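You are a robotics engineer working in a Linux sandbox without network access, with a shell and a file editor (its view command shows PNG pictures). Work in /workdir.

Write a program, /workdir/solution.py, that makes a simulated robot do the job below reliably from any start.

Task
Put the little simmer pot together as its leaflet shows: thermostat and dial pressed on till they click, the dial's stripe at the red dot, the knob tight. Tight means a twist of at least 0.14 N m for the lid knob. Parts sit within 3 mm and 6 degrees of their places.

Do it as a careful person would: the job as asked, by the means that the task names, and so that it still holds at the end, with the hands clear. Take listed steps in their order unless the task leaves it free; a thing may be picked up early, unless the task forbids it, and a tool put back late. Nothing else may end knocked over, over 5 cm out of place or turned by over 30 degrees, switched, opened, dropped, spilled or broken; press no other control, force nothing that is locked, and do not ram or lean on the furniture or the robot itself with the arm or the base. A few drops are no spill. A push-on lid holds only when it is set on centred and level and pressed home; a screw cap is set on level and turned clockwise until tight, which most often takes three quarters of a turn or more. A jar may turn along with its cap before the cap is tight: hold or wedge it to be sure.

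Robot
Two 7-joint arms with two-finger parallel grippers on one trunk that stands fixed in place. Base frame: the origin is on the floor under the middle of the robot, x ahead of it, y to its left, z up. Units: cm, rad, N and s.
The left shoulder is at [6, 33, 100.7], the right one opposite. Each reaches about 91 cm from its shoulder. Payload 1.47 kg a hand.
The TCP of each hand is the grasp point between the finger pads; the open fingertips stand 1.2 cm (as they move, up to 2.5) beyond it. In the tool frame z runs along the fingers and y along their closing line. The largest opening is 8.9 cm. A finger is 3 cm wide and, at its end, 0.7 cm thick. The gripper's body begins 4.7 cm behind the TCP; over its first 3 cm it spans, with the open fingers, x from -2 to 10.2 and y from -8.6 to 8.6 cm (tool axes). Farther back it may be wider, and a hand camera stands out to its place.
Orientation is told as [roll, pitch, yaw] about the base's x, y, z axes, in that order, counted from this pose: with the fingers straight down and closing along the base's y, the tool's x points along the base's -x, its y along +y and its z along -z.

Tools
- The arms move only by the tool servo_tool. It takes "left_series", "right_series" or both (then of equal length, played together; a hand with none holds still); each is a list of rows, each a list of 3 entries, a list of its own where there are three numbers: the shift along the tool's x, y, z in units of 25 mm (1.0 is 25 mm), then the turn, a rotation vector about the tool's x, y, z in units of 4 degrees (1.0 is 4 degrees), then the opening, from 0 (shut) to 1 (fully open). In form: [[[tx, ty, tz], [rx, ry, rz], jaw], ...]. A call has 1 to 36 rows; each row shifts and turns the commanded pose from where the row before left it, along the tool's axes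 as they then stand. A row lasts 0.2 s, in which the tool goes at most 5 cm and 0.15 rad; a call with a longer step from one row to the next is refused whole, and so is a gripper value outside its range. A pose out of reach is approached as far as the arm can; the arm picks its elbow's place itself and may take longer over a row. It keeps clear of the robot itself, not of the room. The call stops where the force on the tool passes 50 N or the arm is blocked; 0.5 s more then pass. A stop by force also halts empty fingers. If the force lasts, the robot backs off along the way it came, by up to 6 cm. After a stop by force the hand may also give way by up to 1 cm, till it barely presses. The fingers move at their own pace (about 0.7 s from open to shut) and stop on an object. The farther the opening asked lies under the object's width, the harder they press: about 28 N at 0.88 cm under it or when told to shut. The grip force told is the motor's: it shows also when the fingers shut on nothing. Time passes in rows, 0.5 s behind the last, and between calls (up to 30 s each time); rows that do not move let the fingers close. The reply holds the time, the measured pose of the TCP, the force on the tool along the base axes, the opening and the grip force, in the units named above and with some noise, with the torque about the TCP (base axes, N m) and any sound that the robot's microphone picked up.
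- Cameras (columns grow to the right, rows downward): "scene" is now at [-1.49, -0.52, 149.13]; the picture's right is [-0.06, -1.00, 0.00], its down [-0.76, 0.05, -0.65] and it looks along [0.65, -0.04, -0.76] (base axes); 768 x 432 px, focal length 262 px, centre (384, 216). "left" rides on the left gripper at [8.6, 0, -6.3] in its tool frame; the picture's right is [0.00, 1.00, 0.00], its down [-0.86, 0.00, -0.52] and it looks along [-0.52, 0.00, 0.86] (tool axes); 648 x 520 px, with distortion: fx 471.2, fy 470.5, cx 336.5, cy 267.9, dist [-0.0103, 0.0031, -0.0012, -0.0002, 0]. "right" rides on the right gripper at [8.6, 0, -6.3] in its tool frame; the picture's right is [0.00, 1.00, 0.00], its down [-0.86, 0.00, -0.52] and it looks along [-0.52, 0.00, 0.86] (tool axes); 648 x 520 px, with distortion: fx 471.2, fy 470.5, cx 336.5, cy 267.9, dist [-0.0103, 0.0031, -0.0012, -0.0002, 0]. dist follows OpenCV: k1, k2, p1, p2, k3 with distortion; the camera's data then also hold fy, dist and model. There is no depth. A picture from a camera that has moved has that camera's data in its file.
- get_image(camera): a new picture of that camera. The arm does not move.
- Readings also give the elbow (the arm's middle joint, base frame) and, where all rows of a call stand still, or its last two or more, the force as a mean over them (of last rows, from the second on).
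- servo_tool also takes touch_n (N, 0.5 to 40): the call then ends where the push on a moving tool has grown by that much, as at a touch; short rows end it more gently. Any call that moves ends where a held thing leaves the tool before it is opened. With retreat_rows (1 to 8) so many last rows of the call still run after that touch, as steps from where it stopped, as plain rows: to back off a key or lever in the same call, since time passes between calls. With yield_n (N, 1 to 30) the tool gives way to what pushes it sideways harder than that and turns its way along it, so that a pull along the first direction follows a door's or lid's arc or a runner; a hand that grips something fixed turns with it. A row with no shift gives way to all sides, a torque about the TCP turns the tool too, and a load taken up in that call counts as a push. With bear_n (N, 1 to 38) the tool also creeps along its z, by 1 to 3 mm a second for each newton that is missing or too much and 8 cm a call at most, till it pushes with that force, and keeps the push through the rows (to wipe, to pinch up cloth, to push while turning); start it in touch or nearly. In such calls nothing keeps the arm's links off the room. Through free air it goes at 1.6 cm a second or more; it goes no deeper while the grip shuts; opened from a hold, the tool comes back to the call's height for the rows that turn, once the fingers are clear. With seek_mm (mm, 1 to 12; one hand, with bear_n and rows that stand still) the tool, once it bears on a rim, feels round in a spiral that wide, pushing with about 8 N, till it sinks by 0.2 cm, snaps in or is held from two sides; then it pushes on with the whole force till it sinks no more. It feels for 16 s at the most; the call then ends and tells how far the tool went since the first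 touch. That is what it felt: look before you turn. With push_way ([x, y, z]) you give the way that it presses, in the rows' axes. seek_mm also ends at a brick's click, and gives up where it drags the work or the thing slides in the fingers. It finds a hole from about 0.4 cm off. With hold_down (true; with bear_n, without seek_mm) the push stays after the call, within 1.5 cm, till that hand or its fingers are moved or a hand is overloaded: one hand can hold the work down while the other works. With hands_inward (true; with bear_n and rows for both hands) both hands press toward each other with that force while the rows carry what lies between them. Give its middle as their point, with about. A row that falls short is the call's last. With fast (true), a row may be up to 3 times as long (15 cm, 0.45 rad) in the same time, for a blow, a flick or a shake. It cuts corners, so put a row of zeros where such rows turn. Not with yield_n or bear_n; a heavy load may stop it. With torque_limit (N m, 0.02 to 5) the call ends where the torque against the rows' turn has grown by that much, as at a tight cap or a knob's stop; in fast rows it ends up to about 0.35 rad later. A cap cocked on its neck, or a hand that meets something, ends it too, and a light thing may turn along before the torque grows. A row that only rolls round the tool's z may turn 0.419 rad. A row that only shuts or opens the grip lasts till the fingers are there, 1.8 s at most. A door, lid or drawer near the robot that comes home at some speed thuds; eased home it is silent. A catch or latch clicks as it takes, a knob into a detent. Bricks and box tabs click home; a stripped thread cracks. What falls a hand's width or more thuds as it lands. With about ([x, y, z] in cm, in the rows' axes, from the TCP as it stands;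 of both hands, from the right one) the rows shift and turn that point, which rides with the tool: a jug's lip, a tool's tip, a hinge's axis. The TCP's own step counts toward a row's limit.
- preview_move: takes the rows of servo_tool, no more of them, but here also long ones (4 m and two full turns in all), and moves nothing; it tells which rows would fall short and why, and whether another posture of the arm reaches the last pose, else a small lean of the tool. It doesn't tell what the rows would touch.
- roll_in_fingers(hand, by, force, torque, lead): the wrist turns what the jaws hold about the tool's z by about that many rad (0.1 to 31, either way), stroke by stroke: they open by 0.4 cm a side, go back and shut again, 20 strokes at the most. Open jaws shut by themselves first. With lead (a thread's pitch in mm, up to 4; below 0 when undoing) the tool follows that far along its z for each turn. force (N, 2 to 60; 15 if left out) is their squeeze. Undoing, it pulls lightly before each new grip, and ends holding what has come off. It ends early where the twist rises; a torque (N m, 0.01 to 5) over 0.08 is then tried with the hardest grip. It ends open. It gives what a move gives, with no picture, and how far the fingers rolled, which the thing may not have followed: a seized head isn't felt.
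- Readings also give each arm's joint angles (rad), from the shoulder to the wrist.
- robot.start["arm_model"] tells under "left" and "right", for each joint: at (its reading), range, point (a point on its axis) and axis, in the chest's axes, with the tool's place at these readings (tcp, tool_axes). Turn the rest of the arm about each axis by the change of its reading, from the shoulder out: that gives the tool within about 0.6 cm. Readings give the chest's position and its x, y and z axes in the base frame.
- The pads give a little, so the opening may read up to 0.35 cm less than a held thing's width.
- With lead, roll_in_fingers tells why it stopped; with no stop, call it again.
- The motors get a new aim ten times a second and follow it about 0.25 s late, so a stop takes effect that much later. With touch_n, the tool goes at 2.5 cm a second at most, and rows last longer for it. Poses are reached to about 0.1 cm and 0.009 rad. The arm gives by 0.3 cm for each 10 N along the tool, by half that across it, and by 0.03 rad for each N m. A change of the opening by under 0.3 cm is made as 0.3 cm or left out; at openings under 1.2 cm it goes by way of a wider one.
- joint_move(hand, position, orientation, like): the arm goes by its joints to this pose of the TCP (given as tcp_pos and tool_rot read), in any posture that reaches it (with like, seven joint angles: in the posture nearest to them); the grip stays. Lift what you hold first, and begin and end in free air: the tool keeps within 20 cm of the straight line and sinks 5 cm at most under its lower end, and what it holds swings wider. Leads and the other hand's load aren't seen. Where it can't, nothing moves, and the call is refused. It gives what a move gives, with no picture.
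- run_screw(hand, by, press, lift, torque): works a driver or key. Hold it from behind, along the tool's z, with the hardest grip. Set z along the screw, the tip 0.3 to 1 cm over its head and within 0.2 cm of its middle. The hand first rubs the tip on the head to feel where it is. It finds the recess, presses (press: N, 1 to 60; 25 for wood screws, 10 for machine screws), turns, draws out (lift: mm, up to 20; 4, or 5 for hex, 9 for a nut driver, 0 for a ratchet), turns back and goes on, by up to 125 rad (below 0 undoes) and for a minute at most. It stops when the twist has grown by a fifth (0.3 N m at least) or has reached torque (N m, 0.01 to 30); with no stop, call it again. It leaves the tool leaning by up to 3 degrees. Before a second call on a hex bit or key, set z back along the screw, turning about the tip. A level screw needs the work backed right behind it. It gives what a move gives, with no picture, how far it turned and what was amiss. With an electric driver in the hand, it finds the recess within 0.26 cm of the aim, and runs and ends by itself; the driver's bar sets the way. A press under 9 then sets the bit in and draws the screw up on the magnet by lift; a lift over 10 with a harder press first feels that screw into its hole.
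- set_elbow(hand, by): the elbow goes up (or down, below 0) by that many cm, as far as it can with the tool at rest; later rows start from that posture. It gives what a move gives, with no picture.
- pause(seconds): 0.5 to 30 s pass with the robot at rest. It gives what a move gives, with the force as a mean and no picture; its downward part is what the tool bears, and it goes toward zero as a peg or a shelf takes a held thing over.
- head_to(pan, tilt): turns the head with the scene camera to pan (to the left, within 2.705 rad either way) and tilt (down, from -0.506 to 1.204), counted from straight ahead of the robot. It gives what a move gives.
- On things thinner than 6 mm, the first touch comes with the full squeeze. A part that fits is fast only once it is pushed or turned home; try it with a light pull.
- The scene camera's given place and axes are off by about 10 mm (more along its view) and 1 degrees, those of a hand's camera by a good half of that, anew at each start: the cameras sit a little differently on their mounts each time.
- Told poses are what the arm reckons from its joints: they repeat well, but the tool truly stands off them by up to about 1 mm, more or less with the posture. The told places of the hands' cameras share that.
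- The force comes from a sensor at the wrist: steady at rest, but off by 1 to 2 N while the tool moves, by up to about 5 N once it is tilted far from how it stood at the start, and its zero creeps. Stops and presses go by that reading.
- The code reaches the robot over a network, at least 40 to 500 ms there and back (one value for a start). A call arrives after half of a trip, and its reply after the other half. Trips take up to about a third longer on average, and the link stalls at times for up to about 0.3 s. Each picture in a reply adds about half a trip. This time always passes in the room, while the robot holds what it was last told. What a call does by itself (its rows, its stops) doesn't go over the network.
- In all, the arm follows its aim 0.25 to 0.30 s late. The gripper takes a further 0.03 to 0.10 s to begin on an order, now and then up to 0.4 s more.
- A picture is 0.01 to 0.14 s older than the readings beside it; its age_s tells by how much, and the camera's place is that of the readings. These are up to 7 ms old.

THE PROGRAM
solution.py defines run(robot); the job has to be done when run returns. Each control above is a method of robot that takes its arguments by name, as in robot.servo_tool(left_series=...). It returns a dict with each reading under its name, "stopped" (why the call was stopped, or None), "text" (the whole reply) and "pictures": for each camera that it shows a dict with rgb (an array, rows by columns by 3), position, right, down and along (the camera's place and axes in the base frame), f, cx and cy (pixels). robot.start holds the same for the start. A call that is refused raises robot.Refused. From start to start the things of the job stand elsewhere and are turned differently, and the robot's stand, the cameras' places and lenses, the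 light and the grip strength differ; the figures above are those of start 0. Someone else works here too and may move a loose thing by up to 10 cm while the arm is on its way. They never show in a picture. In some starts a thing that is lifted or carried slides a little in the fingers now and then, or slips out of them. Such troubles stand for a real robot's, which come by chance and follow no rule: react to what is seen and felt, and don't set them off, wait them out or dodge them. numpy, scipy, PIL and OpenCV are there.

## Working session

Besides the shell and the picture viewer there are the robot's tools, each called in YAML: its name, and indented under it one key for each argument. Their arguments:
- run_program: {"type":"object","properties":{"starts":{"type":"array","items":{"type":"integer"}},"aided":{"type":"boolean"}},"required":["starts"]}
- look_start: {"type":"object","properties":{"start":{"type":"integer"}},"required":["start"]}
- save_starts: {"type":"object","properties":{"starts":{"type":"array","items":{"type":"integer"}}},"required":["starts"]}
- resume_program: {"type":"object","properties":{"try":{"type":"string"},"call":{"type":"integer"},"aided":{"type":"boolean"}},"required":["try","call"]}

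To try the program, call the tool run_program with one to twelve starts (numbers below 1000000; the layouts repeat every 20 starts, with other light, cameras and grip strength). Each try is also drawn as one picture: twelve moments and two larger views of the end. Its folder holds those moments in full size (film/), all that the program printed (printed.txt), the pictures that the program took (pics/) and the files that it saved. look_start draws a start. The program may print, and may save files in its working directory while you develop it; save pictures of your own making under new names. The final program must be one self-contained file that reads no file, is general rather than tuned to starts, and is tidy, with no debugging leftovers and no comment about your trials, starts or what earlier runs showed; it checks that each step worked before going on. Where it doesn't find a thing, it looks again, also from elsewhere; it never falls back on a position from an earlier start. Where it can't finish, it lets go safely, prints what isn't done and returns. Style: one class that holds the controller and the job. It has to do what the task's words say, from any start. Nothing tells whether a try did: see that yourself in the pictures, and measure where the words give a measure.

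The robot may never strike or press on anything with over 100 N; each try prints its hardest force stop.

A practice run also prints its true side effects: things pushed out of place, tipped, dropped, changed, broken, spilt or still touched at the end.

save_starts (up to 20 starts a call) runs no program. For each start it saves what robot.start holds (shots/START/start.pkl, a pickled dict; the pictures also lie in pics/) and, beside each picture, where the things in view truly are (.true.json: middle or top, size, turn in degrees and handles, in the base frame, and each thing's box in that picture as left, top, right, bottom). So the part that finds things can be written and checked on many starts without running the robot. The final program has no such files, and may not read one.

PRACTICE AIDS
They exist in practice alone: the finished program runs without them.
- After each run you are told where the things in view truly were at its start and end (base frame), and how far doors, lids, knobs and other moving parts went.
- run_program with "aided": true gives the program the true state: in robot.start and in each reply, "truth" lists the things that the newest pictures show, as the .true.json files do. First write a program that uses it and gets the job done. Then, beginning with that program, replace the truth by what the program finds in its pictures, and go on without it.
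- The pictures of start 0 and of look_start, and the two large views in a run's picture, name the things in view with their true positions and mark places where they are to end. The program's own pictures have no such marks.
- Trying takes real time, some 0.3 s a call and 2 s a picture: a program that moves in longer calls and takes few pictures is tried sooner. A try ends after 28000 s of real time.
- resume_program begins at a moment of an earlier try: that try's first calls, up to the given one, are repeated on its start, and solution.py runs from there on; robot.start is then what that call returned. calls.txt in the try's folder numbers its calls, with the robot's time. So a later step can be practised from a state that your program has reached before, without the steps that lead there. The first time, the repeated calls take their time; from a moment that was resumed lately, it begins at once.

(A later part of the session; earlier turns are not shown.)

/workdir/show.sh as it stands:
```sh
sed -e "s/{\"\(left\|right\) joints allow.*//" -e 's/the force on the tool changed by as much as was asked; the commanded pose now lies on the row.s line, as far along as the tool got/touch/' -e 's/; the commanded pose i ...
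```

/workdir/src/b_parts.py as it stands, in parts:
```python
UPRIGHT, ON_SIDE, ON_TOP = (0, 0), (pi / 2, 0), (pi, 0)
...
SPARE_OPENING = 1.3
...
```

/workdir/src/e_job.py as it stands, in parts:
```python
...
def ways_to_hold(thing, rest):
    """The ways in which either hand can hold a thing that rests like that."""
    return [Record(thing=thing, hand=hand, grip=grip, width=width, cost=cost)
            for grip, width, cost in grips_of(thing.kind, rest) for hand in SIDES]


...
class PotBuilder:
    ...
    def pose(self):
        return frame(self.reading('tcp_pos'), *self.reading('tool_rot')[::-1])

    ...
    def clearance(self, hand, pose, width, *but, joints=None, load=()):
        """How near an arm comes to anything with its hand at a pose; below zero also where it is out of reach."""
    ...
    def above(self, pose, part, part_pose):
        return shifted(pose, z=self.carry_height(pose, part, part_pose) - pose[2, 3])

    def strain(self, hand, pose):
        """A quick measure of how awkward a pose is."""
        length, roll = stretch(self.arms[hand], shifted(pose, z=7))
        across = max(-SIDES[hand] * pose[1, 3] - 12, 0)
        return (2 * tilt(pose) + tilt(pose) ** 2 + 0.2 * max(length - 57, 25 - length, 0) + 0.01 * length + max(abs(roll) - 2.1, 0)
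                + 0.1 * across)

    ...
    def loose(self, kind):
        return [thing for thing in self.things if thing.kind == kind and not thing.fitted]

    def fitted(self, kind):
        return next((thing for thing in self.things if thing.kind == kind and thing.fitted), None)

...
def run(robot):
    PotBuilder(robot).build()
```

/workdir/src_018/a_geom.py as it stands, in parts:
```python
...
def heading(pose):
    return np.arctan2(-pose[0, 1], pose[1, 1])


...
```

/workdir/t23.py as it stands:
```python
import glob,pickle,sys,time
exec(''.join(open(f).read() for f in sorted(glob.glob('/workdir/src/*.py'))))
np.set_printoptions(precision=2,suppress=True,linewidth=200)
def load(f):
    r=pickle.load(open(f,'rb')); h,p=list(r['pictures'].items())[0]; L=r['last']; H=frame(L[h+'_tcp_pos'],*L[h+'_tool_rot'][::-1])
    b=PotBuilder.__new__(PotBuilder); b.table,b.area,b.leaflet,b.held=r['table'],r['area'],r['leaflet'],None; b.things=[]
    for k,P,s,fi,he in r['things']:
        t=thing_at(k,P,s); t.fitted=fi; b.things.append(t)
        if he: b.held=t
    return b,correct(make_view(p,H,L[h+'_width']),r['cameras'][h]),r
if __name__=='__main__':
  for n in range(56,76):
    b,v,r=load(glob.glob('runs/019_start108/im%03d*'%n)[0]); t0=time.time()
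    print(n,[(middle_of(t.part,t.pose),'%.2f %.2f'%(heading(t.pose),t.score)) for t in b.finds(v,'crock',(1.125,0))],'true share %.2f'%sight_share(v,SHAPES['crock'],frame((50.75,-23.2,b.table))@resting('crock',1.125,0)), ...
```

View /workdir/v/a.png

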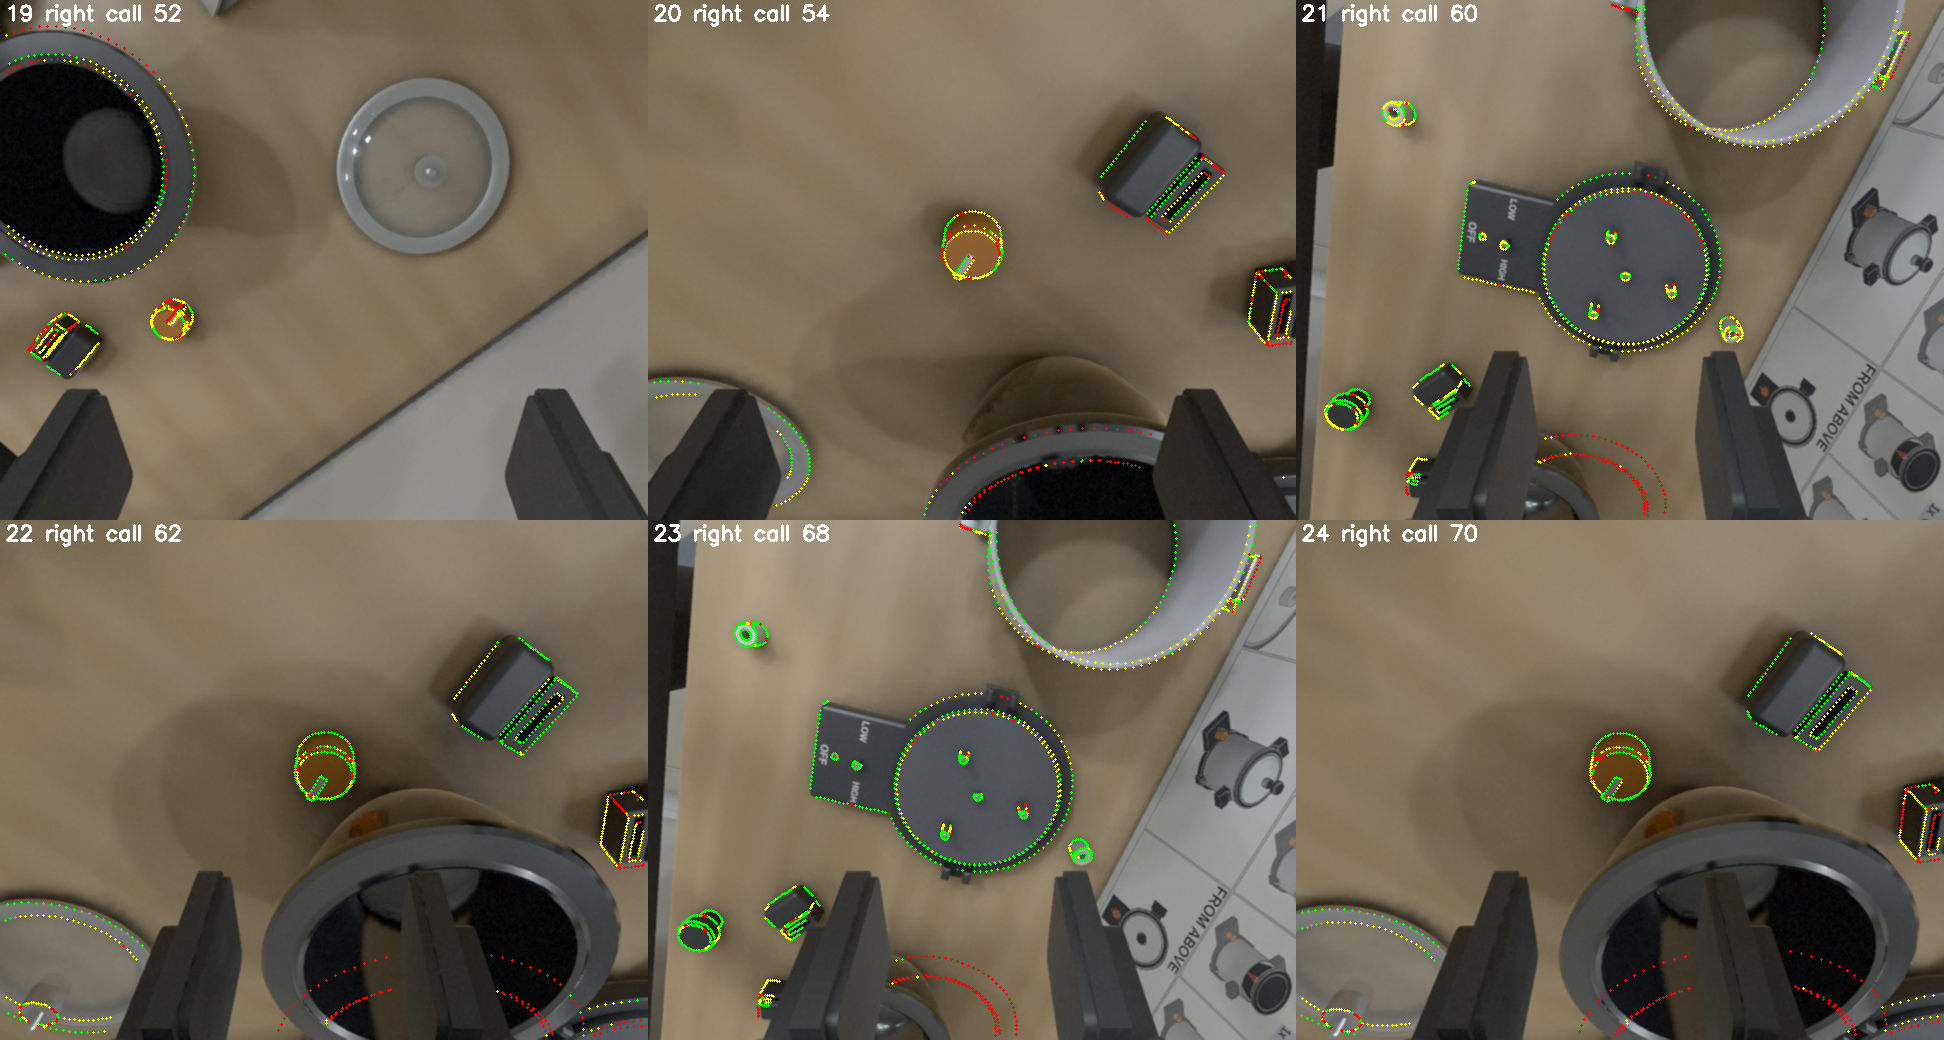

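```bash
cd /workdir && cat src/a_geom.py src/c_vision.py
```

```text
"""Puts the little simmer pot together in the order of its leaflet.

Every part is known by its shape.  The shapes are fitted to the edges in the hand cameras' pictures to
find the parts on the table, in the fingers and on the pot, and they serve to keep the hands clear.
Lengths are in cm, angles in rad, poses are 4 x 4 matrices.  A hand's pose has its origin at the TCP, z
pointing back along the fingers, y along their closing line and x away from the camera.
"""
import re
from contextlib import suppress
from functools import cache, partial
from itertools import product
from types import SimpleNamespace as Record

import cv2
import numpy as np
from numpy import pi
from numpy.linalg import inv, norm
from scipy.optimize import least_squares
from scipy.spatial.transform import Rotation

# ---------------------------------------------------------------------------------------------- poses


def wrap(angle, period=2 * pi):
    return (angle + period / 2) % period - period / 2


def frame(position=(0, 0, 0), yaw=0.0, pitch=0.0, roll=0.0):
    (cy, cp, cr), (sy, sp, sr) = np.cos([yaw, pitch, roll]), np.sin([yaw, pitch, roll])
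    return np.array([[cy * cp, cy * sp * sr - sy * cr, cy * sp * cr + sy * sr, position[0]],
                     [sy * cp, sy * sp * sr + cy * cr, sy * sp * cr - cy * sr, position[1]],
                     [-sp, cp * sr, cp * cr, position[2]], [0, 0, 0, 1]])


def nudge(change):
    """The pose given by a shift and a rotation vector."""
    pose = frame(change[:3])
    pose[:3, :3] = cv2.Rodrigues(np.array(change[3:], float))[0]
    return pose


def shifted(pose, x=0.0, y=0.0, z=0.0):
    return frame((x, y, z)) @ pose


def turn_of(pose):
    return Rotation.from_matrix(pose[:3, :3]).as_rotvec()


def between(a, b, share):
    """The pose that lies a share of the way from a to b."""
    step = inv(a) @ b
    return a @ nudge(share * np.r_[step[:3, 3], turn_of(step)])


def heading(pose):
    return np.arctan2(-pose[0, 1], pose[1, 1])


def tilt(pose):
    return np.arccos(np.clip(pose[2, 2], -1, 1))


def apply(pose, points):
    return np.asarray(points, float) @ pose[:3, :3].T + pose[:3, 3]


def apart(a, b):
    """The level distance between two poses."""
    return norm(a[:2, 3] - b[:2, 3])


def polar(radius, angle):
    return radius * np.cos(angle), radius * np.sin(angle)


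# --------------------------------------------------------------------------------------------- shapes
# A solid is a row: is it round, middle x, y, outer radius or half length, bore or half width, foot, top.
# An edge is a set of rows: point, tangent, outward direction of its rounding, radius of the rounding.


def tube(radius, foot, top, bore=0.0, at=(0, 0)):
    return [1, *at, radius, bore, foot, top]


def box(x0, x1, y0, y1, foot, top):
    return [0, (x0 + x1) / 2, (y0 + y1) / 2, abs(x1 - x0) / 2, abs(y1 - y0) / 2, foot, top]


def ring(radius, z, rounding=0.0, up=1, at=(0, 0)):
    angles = np.linspace(0, 2 * pi, int(np.clip(radius * 42, 12, 96)), endpoint=False)
    out = np.c_[np.cos(angles), np.sin(angles), up + 0 * angles]
    points = out * (radius, radius, 0) + (*at, z) - out * rounding
    return np.c_[points, -out[:, 1], out[:, 0], 0 * angles, out, rounding + 0 * angles]


def line(a, b, rounding=0.0, out=(0, 0, 0)):
    """A straight edge; with a rounding but no outward direction, the two flanks of a rod."""
    a, b, out = np.array([a, b, out], float)
    count = int(np.clip(norm(b - a) / 0.17, 3, 20))
    points = a + np.outer((np.arange(count) + 0.5) / count, b - a) - out * rounding
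    return np.c_[points, np.tile([*(b - a) / norm(b - a), *out, rounding], (count, 1))]


def flanks(radius, foot, top, at=(0, 0)):
    return line((*at, foot), (*at, top), radius)


def box_edges(x0, x1, y0, y1, foot, top, rounding=0.0):
    ends = np.sort([[x0, x1], [y0, y1], [foot, top]])
    edges = []
    for axis, i, j in product(range(3), (-1, 1), (-1, 1)):
        out, along = np.roll([0, i, j], axis), np.eye(3)[axis]
        middle = ends.mean(1) + out * (ends[:, 1] - ends[:, 0]) / 2
        half = along * (np.ptp(ends[axis]) / 2 - rounding)
        edges.append(line(middle - half, middle + half, rounding, out))
    return np.vstack(edges)


def outline_at(x0, x1, y0, y1, z):
    corners = [(x0, y0, z), (x1, y0, z), (x1, y1, z), (x0, y1, z)]
    return np.vstack([line(corners[i - 1], corners[i]) for i in range(4)])


def distance(solids, points):
    """How far each point lies outside the nearest of the solids."""
    is_round, cx, cy, a, b, foot, top = solids.T[:, :, None]
    x, y, z = points[:, 0] - cx, points[:, 1] - cy, points[:, 2]
    radius = np.hypot(x, y)
    level = np.where(is_round, np.maximum(radius - a, np.where(b > 0, b - radius, -9)),
                     np.maximum(abs(x) - a, abs(y) - b))
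    return np.maximum(level, np.maximum(foot - z, z - top)).min(0)


def corners(solids):
    """The corners of a box round each of the solids."""
    return np.array([(x + i * a, y + j * (a if is_round else b), z) for is_round, x, y, a, b, *ends in solids
                     for i, j, z in product((-1, 1), (-1, 1), ends)])


def bounds(solids):
    """One box round all the solids."""
    half = np.c_[solids[:, 3], np.where(solids[:, 0], solids[:, 3], solids[:, 4])]
    (x0, y0), (x1, y1) = (solids[:, 1:3] - half).min(0), (solids[:, 1:3] + half).max(0)
    return np.array([box(x0, x1, y0, y1, solids[:, 5].min(), solids[:, 6].max())])


def hidden(solids, points, eye, grow):
    """Which of the points the solids, grown a little, hide from the eye."""
    is_round, cx, cy, a, b, foot, top = solids.T[:, :, None]
    x, y, z = points[:, 0] - cx, points[:, 1] - cy, points[:, 2]
    dx, dy, dz = (eye - points + 1e-7).T

    def slab(offset, rate, half):
        return -offset / rate - half / abs(rate), -offset / rate + half / abs(rate)

    def disc(radius):
        rate = dx * dx + dy * dy
        middle = -(x * dx + y * dy) / rate
        half = np.sqrt(np.maximum(middle ** 2 - (x * x + y * y - radius ** 2) / rate, 0))
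        return middle - half, middle + half

    high, outer, inner = slab(z - (foot + top) / 2, dz, (top - foot) / 2 + grow), disc(a + grow), disc(b - grow)
    long, wide = slab(x, dx, a + grow), slab(y, dy, b + grow)
    enter = np.maximum(np.maximum(high[0], 0), np.where(is_round, outer[0], np.maximum(long[0], wide[0])))
    leave = np.minimum(np.minimum(high[1], 1), np.where(is_round, outer[1], np.minimum(long[1], wide[1])))
    in_bore = (is_round > 0) & (b > 0) & (enter >= inner[0]) & (leave <= inner[1])
    return ((enter < leave) & ~in_bore).any(0)


# --------------------------------------------------------------------------------------------- vision


def make_view(picture, hand, width):
    """A picture freed of distortion, with its edges and the told camera pose."""
    lens = np.array([[picture['f'], 0, picture['cx']], [0, picture.get('fy', picture['f']), picture['cy']], [0, 0, 1]])
    size = picture['rgb'].shape[1::-1]
    maps = cv2.initUndistortRectifyMap(lens, np.array(picture.get('dist', np.zeros(5))), None, lens, size, cv2.CV_32F)
    rgb = cv2.remap(picture['rgb'].astype(np.float32), *maps, cv2.INTER_CUBIC, borderMode=cv2.BORDER_REPLICATE)
    rgb = cv2.GaussianBlur(np.maximum(rgb, 0), (0, 0), 0.75)
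    told = frame(picture['position'])
    told[:3, :3] = Rotation.from_matrix(np.c_[picture['right'], picture['down'], picture['along']]).as_matrix()
    tensor = edge_tensor(rgb)
    return Record(rgb=cv2.convertScaleAbs(rgb), lens=lens, told=told, tensor=tensor, field=edge_field(tensor),
                  hand=hand, blockers=[(hand_solids(width)[:8], hand)])


def hue_of(view):
    """Red and blue against green, as logarithms."""
    log = np.log(cv2.GaussianBlur(np.float32(view.rgb), (0, 0), 0.9) + 4)
    return log[..., ::2] - log[..., 1:2]


def correct(view, camera):
    """Sets the view's true pose and sorts its colours, given how the camera sits and how it renders grey."""
    red, blue = cv2.split(hue_of(view) - np.float32(camera.cast))
    light = view.rgb[..., 1]
    wood = (red > 0.09) & (red < 0.38) & (blue < -0.24) & (blue > -0.75)
    grey = (abs(red) < 0.13) & (abs(blue) < 0.2)
    view.tints = {'wood': wood, 'grey': grey, 'dark': grey & (light < 0.67 * np.median(light[wood | grey])),
                  'orange': (red > 0.4) & (blue < -0.45), 'blue': (blue > 0.2) & (red < -0.12),
                  'gold': (red < 0.34) & ((blue < -0.52) | (light > 200))}
    view.pose = frame(camera.offset) @ view.told @ camera.mount
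    return view


def edge_tensor(rgb):
    """Products of the colour gradients, relative to the local brightness."""
    bright = cv2.GaussianBlur(rgb.mean(2), (0, 0), 5)[..., None] + 30
    gx, gy = (cv2.Sobel(rgb, -1, *way) / (8 * bright) for way in ((1, 0), (0, 1)))
    return np.dstack([(gx * gx).mean(2), (gx * gy).mean(2), (gy * gy).mean(2)])


def edge_field(tensor):
    """Edge directions as doubled angles, of length near 1 on a clear edge and near 0 elsewhere."""
    xx, xy, yy = cv2.split(tensor)
    return np.dstack([xx - yy, 2 * xy]) / (xx + yy + FAINT_EDGE ** 2)[..., None]


FAINT_EDGE = 0.022


def doubled(normals):
    return np.stack([normals[..., 0] ** 2 - normals[..., 1] ** 2, 2 * normals[..., 0] * normals[..., 1]], -1)


def project(view, points):
    seen = apply(inv(view.pose), points) @ view.lens.T
    return seen[..., :2] / np.maximum(seen[..., 2:], 0.5)


def on_level(view, pixel, z):
    """The point at height z that a pixel shows."""
    ray = view.pose[:3, :3] @ inv(view.lens) @ (*pixel, 1)
    return view.pose[:3, 3] + ray * (z - view.pose[2, 3]) / ray[2]


def sample(image, pixels):
    return cv2.remap(np.asarray(image, np.float32), np.float32(pixels), None, cv2.INTER_LINEAR)


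def in_sight(view, points, blockers=()):
    pixels = project(view, points)
    seen = ((pixels > 4) & (pixels < np.array(view.rgb.shape[1::-1]) - 5)).all(1)
    for solids, pose in [*view.blockers, *blockers]:
        local = inv(pose)
        seen &= ~hidden(solids, apply(local, points), apply(local, view.pose[:3, 3]), 0.12)
    return seen


def contour(view, part, edges, pose, blockers=()):
    """The points of a part's edges that the view shows, in the part's frame, and their normals in the picture."""
    eye = apply(inv(pose), view.pose[:3, 3])
    side = np.cross(edges[:, 3:6], edges[:, :3] - eye)
    side /= norm(side, axis=1)[:, None]
    side, edges = np.vstack([side, -side[edges[:, 9] > 0]]), np.vstack([edges, edges[edges[:, 9] > 0]])
    points, out, rounding = edges[:, :3] + side * edges[:, 9:], edges[:, 6:9], edges[:, 9]
    rod = ~out.any(1)
    seen = (rounding == 0) | rod | ((side * out).sum(1) > 0.93)
    seen &= ~hidden(part.solids, points, eye, -0.05 - np.where(rod, 0, 0.35 * rounding))
    seen &= in_sight(view, apply(pose, points), blockers)
    points, tangents = points[seen], edges[seen, 3:6]
    along = project(view, apply(pose, points + 0.01 * tangents)) - project(view, apply(pose, points))
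    return points, along[:, ::-1] * (1, -1) / norm(along, axis=1)[:, None]


def match(view, pixels, normals, reach):
    """For each pixel, how far along its normal the best edge lies, and how clear that edge is."""
    steps = np.arange(-reach - 1, reach + 1.1, 0.5)
    xx, xy, yy = np.moveaxis(sample(view.tensor, pixels[:, None] + steps[:, None] * normals[:, None]), 2, 0)
    nx, ny = normals.T[:, :, None]
    power = xx * nx * nx + 2 * xy * nx * ny + yy * ny * ny
    strength = cv2.GaussianBlur(np.maximum(power, 0) / np.sqrt(xx + yy + 1e-9), (5, 1), 0.9)
    before, here, after = strength[:, :-2], strength[:, 1:-1], strength[:, 2:]
    clear = np.where((here > before) & (here >= after), here ** 2 / (here ** 2 + FAINT_EDGE ** 2), 0)
    best = np.arange(len(pixels)), (clear * here ** 0.3 * np.exp(-(steps[1:-1] / reach) ** 2)).argmax(1)
    bend = np.minimum(before[best] - 2 * here[best] + after[best], -1e-9)
    return steps[1:-1][best[1]] + 0.25 * np.clip((before[best] - after[best]) / bend, -1, 1), clear[best]


def fit(view, part, pose, slack, pivot=None, blockers=(), edges=None, reaches=(4, 2.5, 1.5), start=(0,) * 6):
    """Moves a part's pose onto the edges of the view.  `slack` tells how freely it may shift along and turn
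    about the axes of `pivot`, `start` at how many times the slack to begin.  Returns the pose and the share
    of its visible edges that were found."""
    edges = part.edges if edges is None else edges
    pivot = frame(pose[:3, 3]) if pivot is None else pivot
    slack, change, score = np.array(slack, float), np.array(start, float), 0.0

    def posed(amounts):
        return pivot @ nudge(amounts * slack) @ inv(pivot) @ pose

    for reach in reaches:
        points, normals = contour(view, part, edges, posed(change), blockers)
        if len(points) < 12:
            return pose, 0.0

        def across(amounts):
            return (project(view, apply(posed(amounts), points)) * normals).sum(1)

        offsets, clear = match(view, project(view, apply(posed(change), points)), normals, reach)
        here = across(change)
        slopes = np.array([across(change + step) - here for step in 0.01 * np.eye(6)]).T / 0.01
        step, miss = np.zeros(6), offsets
        for scale in (reach, reach / 2, reach / 3, reach / 3):
            weighted = slopes.T * clear / (1 + (miss / scale) ** 2) ** 2 / 2
            pull = np.diag(1 / (1 + (change + step) ** 2))
            step = np.linalg.solve(weighted @ slopes + pull, weighted @ offsets - pull @ change)
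            miss = offsets - slopes @ step
        change = change + step
        score = np.mean(clear * np.exp(-(miss / 1.3) ** 2))
    return posed(change), score


def search(view, part, edges, poses, reach, blockers=()):
    """Tries each pose with level shifts up to `reach`.  Returns (score, pose) pairs, the best first."""
    middle = middle_of(part, poses[0])
    size = view.lens[0, 0] / norm(middle - view.pose[:3, 3])
    stride = max(1.0, reach * size / 8)
    steps = np.arange(-round(reach * size / stride), round(reach * size / stride) + 1) * stride
    shifts = np.array(list(product(steps, steps)))
    field = cv2.GaussianBlur(view.field, (0, 0), 0.6 * stride)
    found = []
    for pose in poses:
        points, normals = contour(view, part, edges, pose, blockers)
        if len(points) > 5:
            pixels = project(view, apply(pose, points))
            scores = (sample(field, pixels + shifts[:, None]) * doubled(normals)).sum((1, 2)) / (len(points) + 6)
            moved = on_level(view, project(view, middle) + shifts[scores.argmax()], middle[2])
            found.append((scores.max(), shifted(pose, *(moved - middle))))
    return sorted(found, key=lambda pair: -pair[0])


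def from_above(view, image, corner, cell, size, z):
    """The image laid on the level z, as a grid indexed [y, x] that begins at `corner`."""
    grid = np.array([[cell, 0, corner[0]], [0, cell, corner[1]], [0, 0, z], [0, 0, 1]])
    return cv2.warpPerspective(np.asarray(image, np.float32), view.lens @ inv(view.pose)[:3] @ grid, size,
                               flags=cv2.INTER_LINEAR | cv2.WARP_INVERSE_MAP)


def candidates(view, part, z, area, by_rims):
    """The places within area (x0, x1, y0, y1) at level z that look most like the part's circles, or its colour."""
    cell = 0.1 if by_rims and part.small else 0.2
    margin = part.radius + 1.5
    corner = np.array(area[::2]) - margin
    size = tuple(int((area[i + 1] - area[i] + 2 * margin) / cell) for i in (0, 2))
    tint = from_above(view, view.tints[part.tint], corner, cell, size, z)
    if by_rims:
        blur = max(0.3, 0.4 * cell * view.lens[0, 0] / (view.pose[2, 3] - z))
        flat = from_above(view, cv2.GaussianBlur(np.float32(view.rgb), (0, 0), blur), corner, cell, size, z)
        field = edge_field(edge_tensor(cv2.GaussianBlur(flat, (0, 0), 0.7)))
        offsets = np.stack(np.meshgrid(*2 * [np.arange(-int(margin / cell), int(margin / cell) + 1)]), -1) * cell
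        radius = norm(offsets, axis=2) + 1e-9
        band = sum(np.exp(-((radius - rim) / cell) ** 2) / rim for rim in part.rims)
        kernel = doubled(offsets / radius[..., None]) * (band / band.sum())[..., None]
        score = sum(cv2.filter2D(field[..., i], -1, kernel[..., i]) for i in (0, 1))
        score *= np.minimum(0.4 + 4 * cv2.GaussianBlur(tint, (0, 0), part.radius / cell), 1)
    else:
        spread = 0.45 * part.radius / cell
        score = cv2.GaussianBlur(tint, (0, 0), spread) - cv2.GaussianBlur(tint, (0, 0), 2.5 * spread)
    span = int(1 / cell) * 2 + 1
    rows, columns = np.nonzero((score == cv2.dilate(score, np.ones((span, span)))) & (score > 0.14))
    places = corner + cell * np.c_[columns, rows][np.argsort(-score[rows, columns])]
    return places[((places > area[::2]) & (places < area[1::2])).all(1)]


ON_TABLE = (1, 1, 0, 0, 0, 0.3)
SCATTER = np.random.default_rng(0).normal(size=(3000, 6)) * np.linspace(0.7, 3, 3000)[:, None]


def settle_on_edges(view, part, pose, reach, blockers=(), turn_known=False, slack=ON_TABLE):
    """Fits a part that rests near the pose, in any turn about the vertical."""
    def best_turns(edges, about, period, step, shift, count):
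        angles = np.arange(-2, 3) * step if turn_known else np.arange(0, period, step)
        turned = [about @ frame(yaw=angle) @ inv(about) @ pose for angle in angles]
        sectors = {}
        for _, start in search(view, part, edges, turned, shift, blockers):
            sectors.setdefault(round(turn_of(start @ inv(pose))[2] * 2), start)
        return list(sectors.values())[:count]

    if abs(pose[2, 2]) > 0.9 and len(part.rounds):
        for _, start in search(view, part, part.rounds, [pose], reach, blockers):
            pose, _ = fit(view, part, start, (1, 1, 0, 0, 0, 0), None, blockers, part.rounds)
        starts = [pose]
        if len(part.marks):
            step = 0.09 if part.small else 0.045
            starts = [start for shift in (0, 0.12 * part.radius)
                      for start in best_turns(part.marks, frame(pose[:3, 3]), part.period, step, shift, 2)]
    else:
        starts = best_turns(part.edges, frame(middle_of(part, pose)), 2 * pi, pi / 30, max(reach, 0.6), 9)
    fits = [fit(view, part, start, slack, None, blockers) for start in starts]
    return max(fits, default=(pose, 0.0),
               key=lambda pair: pair[1] * (1 + tint_share(view, part, pair[0], blockers)) * gleam(view, part, pair[0]))


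def fit_freely(view, part, pose, slack, pivot, blockers=()):
    """Like `fit`, but it also begins from the most promising of many poses scattered widely round the given one."""
    points, normals = contour(view, part, part.edges, pose, blockers)
    if len(points) < 12:
        return pose, 0.0
    few = slice(None, None, len(points) // 200 + 1)
    local, normals, changes = apply(inv(pivot) @ pose, points[few]), normals[few], SCATTER * slack
    pixels = project(view, apply(pivot, local + changes[:, None, :3] + np.cross(changes[:, None, 3:], local)))
    promise = (sample(cv2.GaussianBlur(view.field, (0, 0), 2), pixels) * doubled(normals)).sum((1, 2))

    def tried(start):
        found, score = fit(view, part, pose, slack, pivot, blockers, None, (6, 4, 2.5), start)
        move = inv(pivot) @ found @ inv(pose) @ pivot
        change = np.r_[move[:3, 3], turn_of(move)] / np.maximum(slack, 1e-6)
        return score - 0.04 * np.log1p(change @ change / 5), change

    _, best = max(map(tried, [np.zeros(6), *SCATTER[np.argsort(-promise)[:8]]]), key=lambda pair: pair[0])
    return fit(view, part, pose, slack, pivot, blockers, None, (2.5, 1.5), best)


def settle_roughly(view, part, pose, reach, turn_known):
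    """The same for a camera whose place is known only roughly."""
    return max((settle_on_edges(view, part, shifted(pose, z=z), reach, (), turn_known, (1, 1, 1, 0.02, 0.02, 0.3))
                for z in np.arange(-3, 4) * 0.6), key=lambda pair: pair[1])


def tint_share(view, part, pose, blockers=(), patch=None):
    """How much of a circle (radius, z) on the part shows its colour."""
    body = apply(pose, ring(*patch or part.patch)[:, :3])
    body = body[in_sight(view, body, blockers)]
    return sample(view.tints[part.tint], project(view, body)[None]).mean() if len(body) else 0.0


def gleam(view, part, pose):
    """A factor from 1 to 2 that tells how much brighter than the table the part's steel cap shines, if it has one."""
    if not part.cap:
        return 1.0
    points = apply(pose, ring(*part.cap)[:, :3])
    points = points[(points - points.mean(0)) @ (view.pose[:3, 3] - pose[:3, 3]) > 0]
    light = view.rgb[..., 1]
    return np.clip(sample(light, project(view, points)[None]).max() / np.median(light[view.tints['wood']]), 1, 2)


def sight_share(view, part, pose, blockers=()):
    return in_sight(view, apply(pose, part.edges[:, :3]), blockers).mean()


def calibrate(views, part, poses):
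    """From the part's pose in each view, finds where it truly stands and how the camera sits on its mount."""
    first, unknowns = poses[0], np.zeros(10)

    def solution(values):
        return frame(first[:3, 3] + values[:3], heading(first) + values[3]), nudge(values[4:])

    def misses(values):
        pose, mount = solution(values)
        for view in views:
            view.pose = view.told @ mount
        return np.concatenate([values[4:] / (0.5, 0.5, 0.5, 0.02, 0.02, 0.02)] + [
            clear * ((project(view, apply(pose, points)) * normals).sum(1) - found)
            for view, points, normals, found, clear in matches])

    for reach in (2, 4, 2):
        matches = []
        for view, pose in zip(views, poses):
            points, normals = contour(view, part, part.edges, pose)
            pixels = project(view, apply(pose, points))
            offsets, clear = match(view, pixels, normals, reach)
            matches.append((view, points, normals, (pixels * normals).sum(1) + offsets, clear))
        for loss in ('soft_l1', 'cauchy'):
            unknowns = least_squares(misses, unknowns, loss=loss).x
        error = np.median(abs(misses(unknowns)))
        poses = [solution(unknowns)[0]] * len(views)
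    return *solution(unknowns), error


def bare_table(views, corner, cell, size, z):
    """A grid of the level z: 1 where wood was seen, -1 where only something else was, else 0."""
    wood = sum(from_above(view, cv2.blur(np.float32(view.tints['wood']), (3, 3)), corner, cell, size, z)
               for view in views)
    seen = sum(from_above(view, np.ones_like(view.tints['wood']), corner, cell, size, z) for view in views)
    return np.where(seen > 0.9, 2 * np.minimum(wood, 1) - 1, 0).astype(np.float32)


def map_table(views, base):
    """The table's area (x0, x1, y0, y1) and the pose of the middle of the leaflet's foot."""
    cell, half = 0.5, 140
    offsets = (np.arange(2 * half + 1) - half) * cell
    bare = bare_table(views, base[:2, 3] + offsets[0], cell, (len(offsets),) * 2, base[2, 3])

    def brink(profile, side, nearest, farthest):
        fall = side * np.convolve(profile, np.repeat((-1, 1), 6), 'same')
        return offsets[np.where((side * offsets > nearest) & (side * offsets < farthest), fall, -99).argmax()] - cell / 2

    front = brink(bare[abs(offsets) < 40].mean(0), -1, 15, 40)
    right, left = (brink(bare[:, abs(offsets) < 15].mean(1), side, 35, 65) for side in (-1, 1))
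    x, y = np.meshgrid(*2 * [offsets[abs(offsets) < LEAFLET_WIDTH / 2 + 4]])
    best = []
    for yaw in np.arange(-0.24, 0.25, 0.02):
        behind, along = x * np.cos(yaw) + y * np.sin(yaw), abs(y * np.cos(yaw) - x * np.sin(yaw))
        foot = np.where(along < LEAFLET_WIDTH / 2, -np.sign(behind), 2.0 * (behind > 0)) * (abs(behind) < 2.5)
        score = cv2.filter2D(bare, -1, foot) - 1e6 * ~np.outer(abs(offsets) < 20, (offsets > 8) & (offsets < 35))
        row, column = np.unravel_index(score.argmax(), score.shape)
        best.append((score.max(), offsets[column], offsets[row], yaw))
    _, ahead, aside, yaw = max(best)
    return (np.array((front, ahead + 20, right, left)) + np.repeat(base[:2, 3], 2),
            frame(base[:3, 3] + (ahead, aside, 0), yaw))
```

```bash
cd /workdir && cat fake.py ed.py; cat > full.py <<'E'
from t23 import *
class FakeRobot:
    Refused=Exception
def full(run,n):
    f=glob.glob(f'runs/{run}/im{n:03d}_*')[0]; b0,v,r=load(f); S=pickle.load(open('shots/%d/start.pkl'%(int(run.split('start')[1])%20),'rb'))
    R=FakeRobot(); R.start=S; b=PotBuilder(R); b.__dict__.update(b0.__dict__); b.now=r['last']; b.hand=list(r['pictures'])[0]; b.parked=True
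    b.base=b.fitted('base'); b.cameras=r['cameras']; return b,v,r
E
cat > /tmp/t1.py <<'E'
from full import *
b,v,r=full('021_start113',27); d=b.loose('dial')[0]; print(d.pose[:3,3],b.area)
L=[]
for w in ways_to_hold(d,UPRIGHT):
    if w.hand=='right':
        p=d.pose@w.grip; L.append((b.clearance('right',p,w.width+SPARE_OPENING,d),b.clearance('right',b.above(p,d.part,d.pose),w.width+SPARE_OPENING,d),heading(p),-np.arcsin(p[2,0]),b.strain('right',p)))
print(np.array(sorted(L)[::-1][:10]))
E
PYTHONPATH=. python3 /tmp/t1.py
```

```text
import sys,json,glob,pickle,time
exec(''.join(open(f).read() for f in sorted(glob.glob('/workdir/src/*.py')))+open('/workdir/hook.py').read())
class FakeRobot:
    class Refused(Exception): pass
    def __init__(s,start): s.start=start
class Fake(PotBuilder):
    def setup(s,i,jit=None):
        T={}
        for f in glob.glob(f'shots/{i}/pics/*.true.json'):
            for t in json.load(open(f))['things']: T[t['name'],tuple(t['centre'])]=t
        s.truth=[thing_at(*tpose(t),0.7) for t in T.values() if t['name'].split()[-1] in SHAPES]
        s.B=[t for t in s.truth if t.kind=='base'][0]; L=[t for t in T.values() if 'leaf' in t['name']]; x,y=s.B.pose[:2,3]
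        s.L=frame((L[0]['centre'][0]-9.3,L[0]['centre'][1],74),np.radians(L[0]['yaw']+90)) if L else frame((x+17,y,74))
        s.A=np.array((x-23,x+35,min(y-49.5,min(t.pose[1,3] for t in s.truth)-5.8),max(y+49.5,max(t.pose[1,3] for t in s.truth)+5.8))); s.notes=[]; s.now=dict(s.now); s.vias=0
    def put(s,pose,q=None):
        h=s.hand; q=posture(s.arms[h],pose) if q is None else q
        if q is None: s.notes.append('servo-out'); q=s.reading('joint angles')
        s.now.update({h+'_tcp_pos':pose[:3,3],h+'_tool_rot':Rotation.from_matrix(pose[:3,:3]).as_euler('xyz'),h+'_joint angles':q})
    def call(s,control,**a):
        if control=='joint_move': s.put(frame(a['position'],*a['orientation'][::-1]),np.array(a['like'])); s.vias+=1
        s.now[s.hand+'_width']=s.jaws[s.hand] or s.w
    def servo(s,legs,**o): s.put(legs[-1][0]); s.now[s.hand+'_width']=s.jaws[s.hand] or s.w
    def look(s): return Record(hand=s.pose())
    def observe(s,*a): pass
    def measure_hold(s,*a): return 1
    def inspect(s,step,thing): return thing.pose,True
    def press(s,f): pass
    def find_pot(s): pass
    def click(s,t): s.sounds=['snap']; super().click(t)
    def turn_knob(s,knob,stroke,hold): s.travel(shifted(stroke[0],z=5)); s.put(shifted(stroke[-2],z=4))
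    def feel_in(s,seat): s.put(seat@inv(s.hold)); return True
    def centre(s,*a): pass
    def plan_screwing(s,*a):
        t0=time.time(); p=super().plan_screwing(*a); s.notes.append('SCREW holder %s yaw %.2f tilt %.2f q %s; n%d tilt %.2f %.1fs'%(p[0],heading(p[1]),tilt(p[1]),posture(s.arms[p[0]],p[1]),len(p[3]),tilt(p[3][0]),time.time()-t0)); return p
    def measure_host(s,v,h): return 1
    def plan(s,*a,**k):
        p=super().plan(*a,**k)
        if p: s.w=p.width; s.last=p
        return p
    def travel(s,g):
        n=s.vias; super().travel(g)
        if s.vias-n>1: s.notes.append('via')
    def lower(s,goal,slow,touch): s.put(goal); return slow==2.0
    def release(s):
        p=s.last; s.notes.append('%s:%s%.2f%s c%.1f'%(s.held.kind[:5],s.hand[0],tilt(p.thing.pose@p.grip),'>%.2f'%tilt(p.target@p.grip) if tilt(p.thing.pose)>1 else '',p.cost)); super().release()
    def survey(s):
        s.use('right'); s.travel(frame((52,-2,112),-pi/2,0.45))
        s.base=s.B; s.B.fitted=True; s.things=[s.B]; x,y,_=s.B.pose[:3,3]
        s.area, s.leaflet = np.array((x - 25, x + 35, y - 47.5, y + 47.5)), frame((x + 10, y, s.table))
        for hand,side in SIDES.items():
            s.use(hand); point=apply(s.B.pose,(-1,0,3)); az=bearing(s.arms[hand],point)
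            W=[(point,span,az+side*turn,pitch) for turn,pitch,span in [(0.6, 0, 27), (2.2, 0.1, 30), (3.6, 0.5, 24), (5.4, 0, 24)]]+[(np.array((x-3,y+side*aside,74)),47,side*pi/2,pitch) for aside,pitch in ((10,.4),(37,.2))]
            for k,w in enumerate(W):
                s.look_at(*w); d=inv(aimed_at(*w))@s.pose()
                if norm(d[:3,3])>5 or norm(turn_of(d))>0.35: s.notes.append('look%s%d(%.0f,%.1f)'%(hand[0],k,norm(d[:3,3]),norm(turn_of(d))))
        s.things=s.truth; s.area=s.A; s.leaflet=s.L
for i in map(int,sys.argv[1:]):
    t0=time.time(); b=Fake(FakeRobot(pickle.load(open(f'shots/{i}/start.pkl','rb')))); b.setup(i)
    try: b.build()
    except Setback as e: print('SETBACK',e)
    print(i,'%.0fs'%(time.time()-t0),' | '.join(b.notes),flush=True)
def sub(f,a,b,n=1):
    s=open(f).read(); assert s.count(a)>=1,(f,a); open(f,'w').write(s.replace(a,b,n))
def cut(f,a,b,new):
    s=open(f).read(); i=s.index(a); j=s.index(b,i); open(f,'w').write(s[:i]+new+s[j:])
J='src/e_job.py'; V='src/c_vision.py'; P='src/b_parts.py'; A='src/d_arm.py'; G='src/a_geom.py'Traceback (most recent call last):
  File "/tmp/t1.py", line 1, in <module>
    from full import *
  File "/workdir/full.py", line 1, in <module>
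    from t23 import *
  File "/workdir/t23.py", line 2, in <module>
    exec(''.join(open(f).read() for f in sorted(glob.glob('/workdir/src/*.py'))))
    ~~~~^^^^^^^^^^^^^^^^^^^^^^^^^^^^^^^^^^^^^^^^^^^^^^^^^^^^^^^^^^^^^^^^^^^^^^^^^
  File "<string>", line 14, in <module>
ModuleNotFoundError: No module named 'cv2'
```

```bash
cd /workdir && echo $PYTHONPATH; cat > py <<'E'
#!/bin/sh
PYTHONPATH=/workdir:$PYTHONPATH exec python3 "$@"
E
chmod +x py; ./py /tmp/t1.py
```

```text
[ 46.28 -45.26  74.09] [ 41.16 104.41 -48.5   51.  ]
[[-0.5  -0.5   1.66  0.75  2.38]
 [-0.62 -0.62  1.39  0.75  2.43]
 [-0.69 -0.69  0.61  0.75  2.77]
 [-0.74 -0.74  0.87  0.75  2.54]
 [-0.77 -0.77  1.92  0.75  2.33]
 [-0.79 -0.79  2.18  0.75  2.67]
 [-0.81 -0.81  1.13  0.75  2.47]
 [-1.09 -0.1  -2.01 -0.3   1.06]
 [-1.09  0.2  -1.75 -0.3   1.04]
 [-1.37 -1.37  0.61  0.6   2.25]]
```

```bash
cd /workdir; for s in 110 111 112 114 115 117 118 119; do echo "== $s"; sh show.sh runs/021_start$s 150 | grep -v -E "^[0-9]+ (plan|im [0-9]+ (hold|host)|lowered|screw|area|base|servo_tool|lid offset)|inspect .* OK|^ *$|END" | cut -c1-150; done
```

```text
== 110
the thermostat is not in the fingers as it should be
== 111
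49 rub .05 dz .03 [-9.7 .03 3.06] F [-1.5 -.7 2.9]
50 rub .05 dz -.39 [-9.76 -.04 2.67] F [-.1 . .2]
147 rub .05 dz -.16 [.01 . 3.89] F [.7 -1.7 .6]
148 rub .05 dz -.54 [. -.03 3.35] F [-.5 -.1 .4]
307 rub .05 dz .00 [-.14 -9.05 11.5 ] F [1.1 1.2 1.7]
308 rub .05 dz -.16 [-. -8.98 11.34] F [. .4 1.3]
309 rub .1 dz -.34 [-.14 -8.94 11. ] F [1.1 1.1 1.4]
335 rub .05 dz .11 [.1 9.17 11.49] F [.4 -2.2 2.5]
336 rub .05 dz -.08 [.19 9.05 11.41] F [.7 -.5 2.8]
337 rub .1 dz .08 [.03 9.19 11.5 ] F [.5 -.9 1.8]
338 rub .1 dz -.11 [.24 9.03 11.38] F [-.2 -1.1 2.1]
339 rub .16 dz .14 [.02 9.2 11.52] F [.6 .5 1. ]
340 rub .16 dz -.28 [.36 9.1 11.24] F [-1.3 -.4 .5]
341 rub .22 dz -.32 [.01 9.09 10.92] F [1.4 -.8 1.2]
== 112
49 rub .05 dz -.16 [-9.81 -.03 2.88] F [.4 -.4 -.3]
50 rub .05 dz -.59 [-9.64 .01 2.29] F [-2. -.5 .6]
134 rub .05 dz -.27 [-.05 -.01 3.69] F [2. -1.6 .6]
220 rub .05 dz -.86 [-1.86 -3.11 4.54] F [.3 . . ]
== 114
49 rub .05 dz -.05 [-9.76 .01 2.98] F [.6 1. -.4]
50 rub .05 dz -.72 [-9.65 -.05 2.25] F [-.4 .2 -.1]
187 rub .05 dz -.84 [-1.81 3.11 4.65] F [-.5 -.3 -.2]
336 rub .05 dz .00 [.77 .53 6.56] F [-.4 -.3 -3. ]
337 rub .05 dz -.04 [.87 .42 6.54] F [-1.4 .3 -1. ]
338 rub .1 dz -.04 [.63 .58 6.47] F [-.7 .4 -3. ]
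339 rub .1 dz .01 [.87 .44 6.5 ] F [-.9 -.2 -2.2]
340 rub .16 dz -.01 [.64 .62 6.45] F [-.6 .7 -2.5]
341 rub .16 dz -.08 [1. .43 6.45] F [-1.9 .1 -.2]
342 rub .22 dz -.05 [.52 .47 6.36] F [-.6 -.6 -2.8]
343 rub .22 dz .02 [.94 .37 6.32] F [-2. -1.3 -2.3]
352 rub .05 dz .02 [.84 .97 6.41] F [-.7 -1.4 -2.4]
353 rub .05 dz -.06 [.9 .89 6.39] F [-3. -1.3 -.2]
354 rub .1 dz -.04 [.79 .94 6.33] F [-.1 -1.1 -2.1]
355 rub .1 dz -.29 [.75 .85 6. ] F [-4.5 -3.7 -1.3]
357 rub .16 dz .05 [.84 .92 6.06] F [-3.3 -3.1 -2.5]
358 rub .16 dz -.05 [.91 .83 6.02] F [-6.5 -4.6 -.9]
359 rub .22 dz -.02 [.83 1.05 6.04] F [-2.7 -2.5 -2.3]
360 rub .22 dz -.09 [.93 .73 5.87] F [-5.6 -4.2 -.9]
365 im 61 inspect crock BAD .81 [-.16 -.49 -.07] [.14 .05 . ] 
380 im 63 inspect crock BAD .80 [-.12 -.47 -.04] [.1 .09 . ] 
395 im 65 inspect crock BAD .81 [-.11 -.48 -.09] [.11 .04 . ] 
410 im 67 inspect crock BAD .80 [-.18 -.55 -.07] [.06 .07 . ] 
the crock does not stay in its place
== 115
51 rub .05 dz -.15 [-9.82 -.05 2.9 ] F [.6 .3 . ]
52 rub .05 dz -.59 [-9.63 . 2.3 ] F [-.2 .6 -.2]
the handle is not in the fingers as it should be
307 rub .05 dz -.36 [-.09 -8.97 10.87] F [.5 3. .8]
== 117
50 rub .05 dz .01 [-9.73 -. 3.02] F [-.6 -1.7 2.3]
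51 rub .05 dz -.03 [-9.73 -.02 2.99] F [-2.6 -3.6 4.2]
52 rub .1 dz .06 [-9.73 .14 3.05] F [1.1 -.8 1.6]
53 rub .1 dz -.70 [-9.68 -.07 2.35] F [-1.7 -1.3 .3]
130 joint_move STOP stopped right hand: the arm was blocked forearm on something outside; the commanded pose is now the measur [35.25 -8.29 89.02 28.8
stopped right hand: the arm was blocked forearm on something outside
the thermostat does not lie as it was seen
138 REFUSED joint_move was refused: it found no way there; nothing moved [34.559411922109305 13.210277970124633 90.56] [1.1443564043409815 .20 .0 2.04
183 rub .05 dz .02 [.03 .04 4.17] F [. 2.2 2.2]
184 rub .05 dz .01 [-.05 -.02 4.18] F [.1 2.1 2.6]
185 rub .1 dz .00 [-.01 -.03 4.18] F [1.3 .8 2.1]
186 rub .1 dz -.01 [-.12 .02 4.17] F [-.9 1.6 3. ]
187 rub .16 dz .00 [.05 .03 4.17] F [.6 1.2 2.8]
188 rub .16 dz .00 [.01 -.04 4.17] F [-1.9 .7 3.5]
189 rub .22 dz -.23 [-.04 .07 3.94] F [.7 1.8 .5]
190 rub .22 dz -.61 [.11 -.24 3.33] F [-2.8 -1.3 .5]
325 rub .05 dz -.06 [-.05 .04 2.85] F [-1.2 -.3 -.5]
326 rub .05 dz -.20 [.01 -.02 2.63] F [-2.5 -.1 -1.2]
352 rub .05 dz -.89 [-.05 -9.07 10.62] F [-.1 .1 -.6]
== 118
52 rub .05 dz -.63 [-9.67 .06 2.39] F [1.5 -2.5 2.7]
150 rub .05 dz -.58 [-.03 -.02 3.44] F [2.3 -.8 .8]
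187 rub .05 dz -.63 [3.64 -.01 4.86] F [. -.3 .2]
237 rub .05 dz -.67 [-1.88 -3.13 4.88] F [-.1 .1 .4]
stopped in row 6 left hand: the held thing left the tool
304 rub .05 dz -.06 [-.06 .02 2.65] F [-1.3 2. .2]
305 rub .05 dz -.01 [-. -.02 2.62] F [-1.7 .6 -.7]
306 rub .1 dz -.44 [.01 .06 2.22] F [-.3 .5 -1.2]
the lid is not in the fingers as it should be
== 119
49 rub .05 dz -.78 [-9.76 .11 2.21] F [1.6 -.8 -.7]
the thermostat is not in the fingers as it should be
143 rub .05 dz -.30 [-.04 .04 3.71] F [2.5 -.1 .4]
272 rub .05 dz -.57 [. .04 2.28] F [.6 -.5 -1.3]
299 rub .05 dz -.54 [-.02 -9.13 10.96] F [.3 .3 -.5]
325 rub .05 dz .00 [.04 9.04 11.44] F [.3 -2.2 1.9]
326 rub .05 dz -.02 [-.04 9.03 11.42] F [-.2 -2.4 2.3]
327 rub .1 dz .07 [.02 9.14 11.48] F [.7 -2.7 2.2]
328 rub .1 dz -.07 [-.06 9.09 11.42] F [-1.2 -2.7 3.1]
329 rub .16 dz .07 [-.04 9.14 11.49] F [.3 -2.2 2.6]
330 rub .16 dz -.60 [.06 9.03 10.88] F [-1. -1.8 .2]
```

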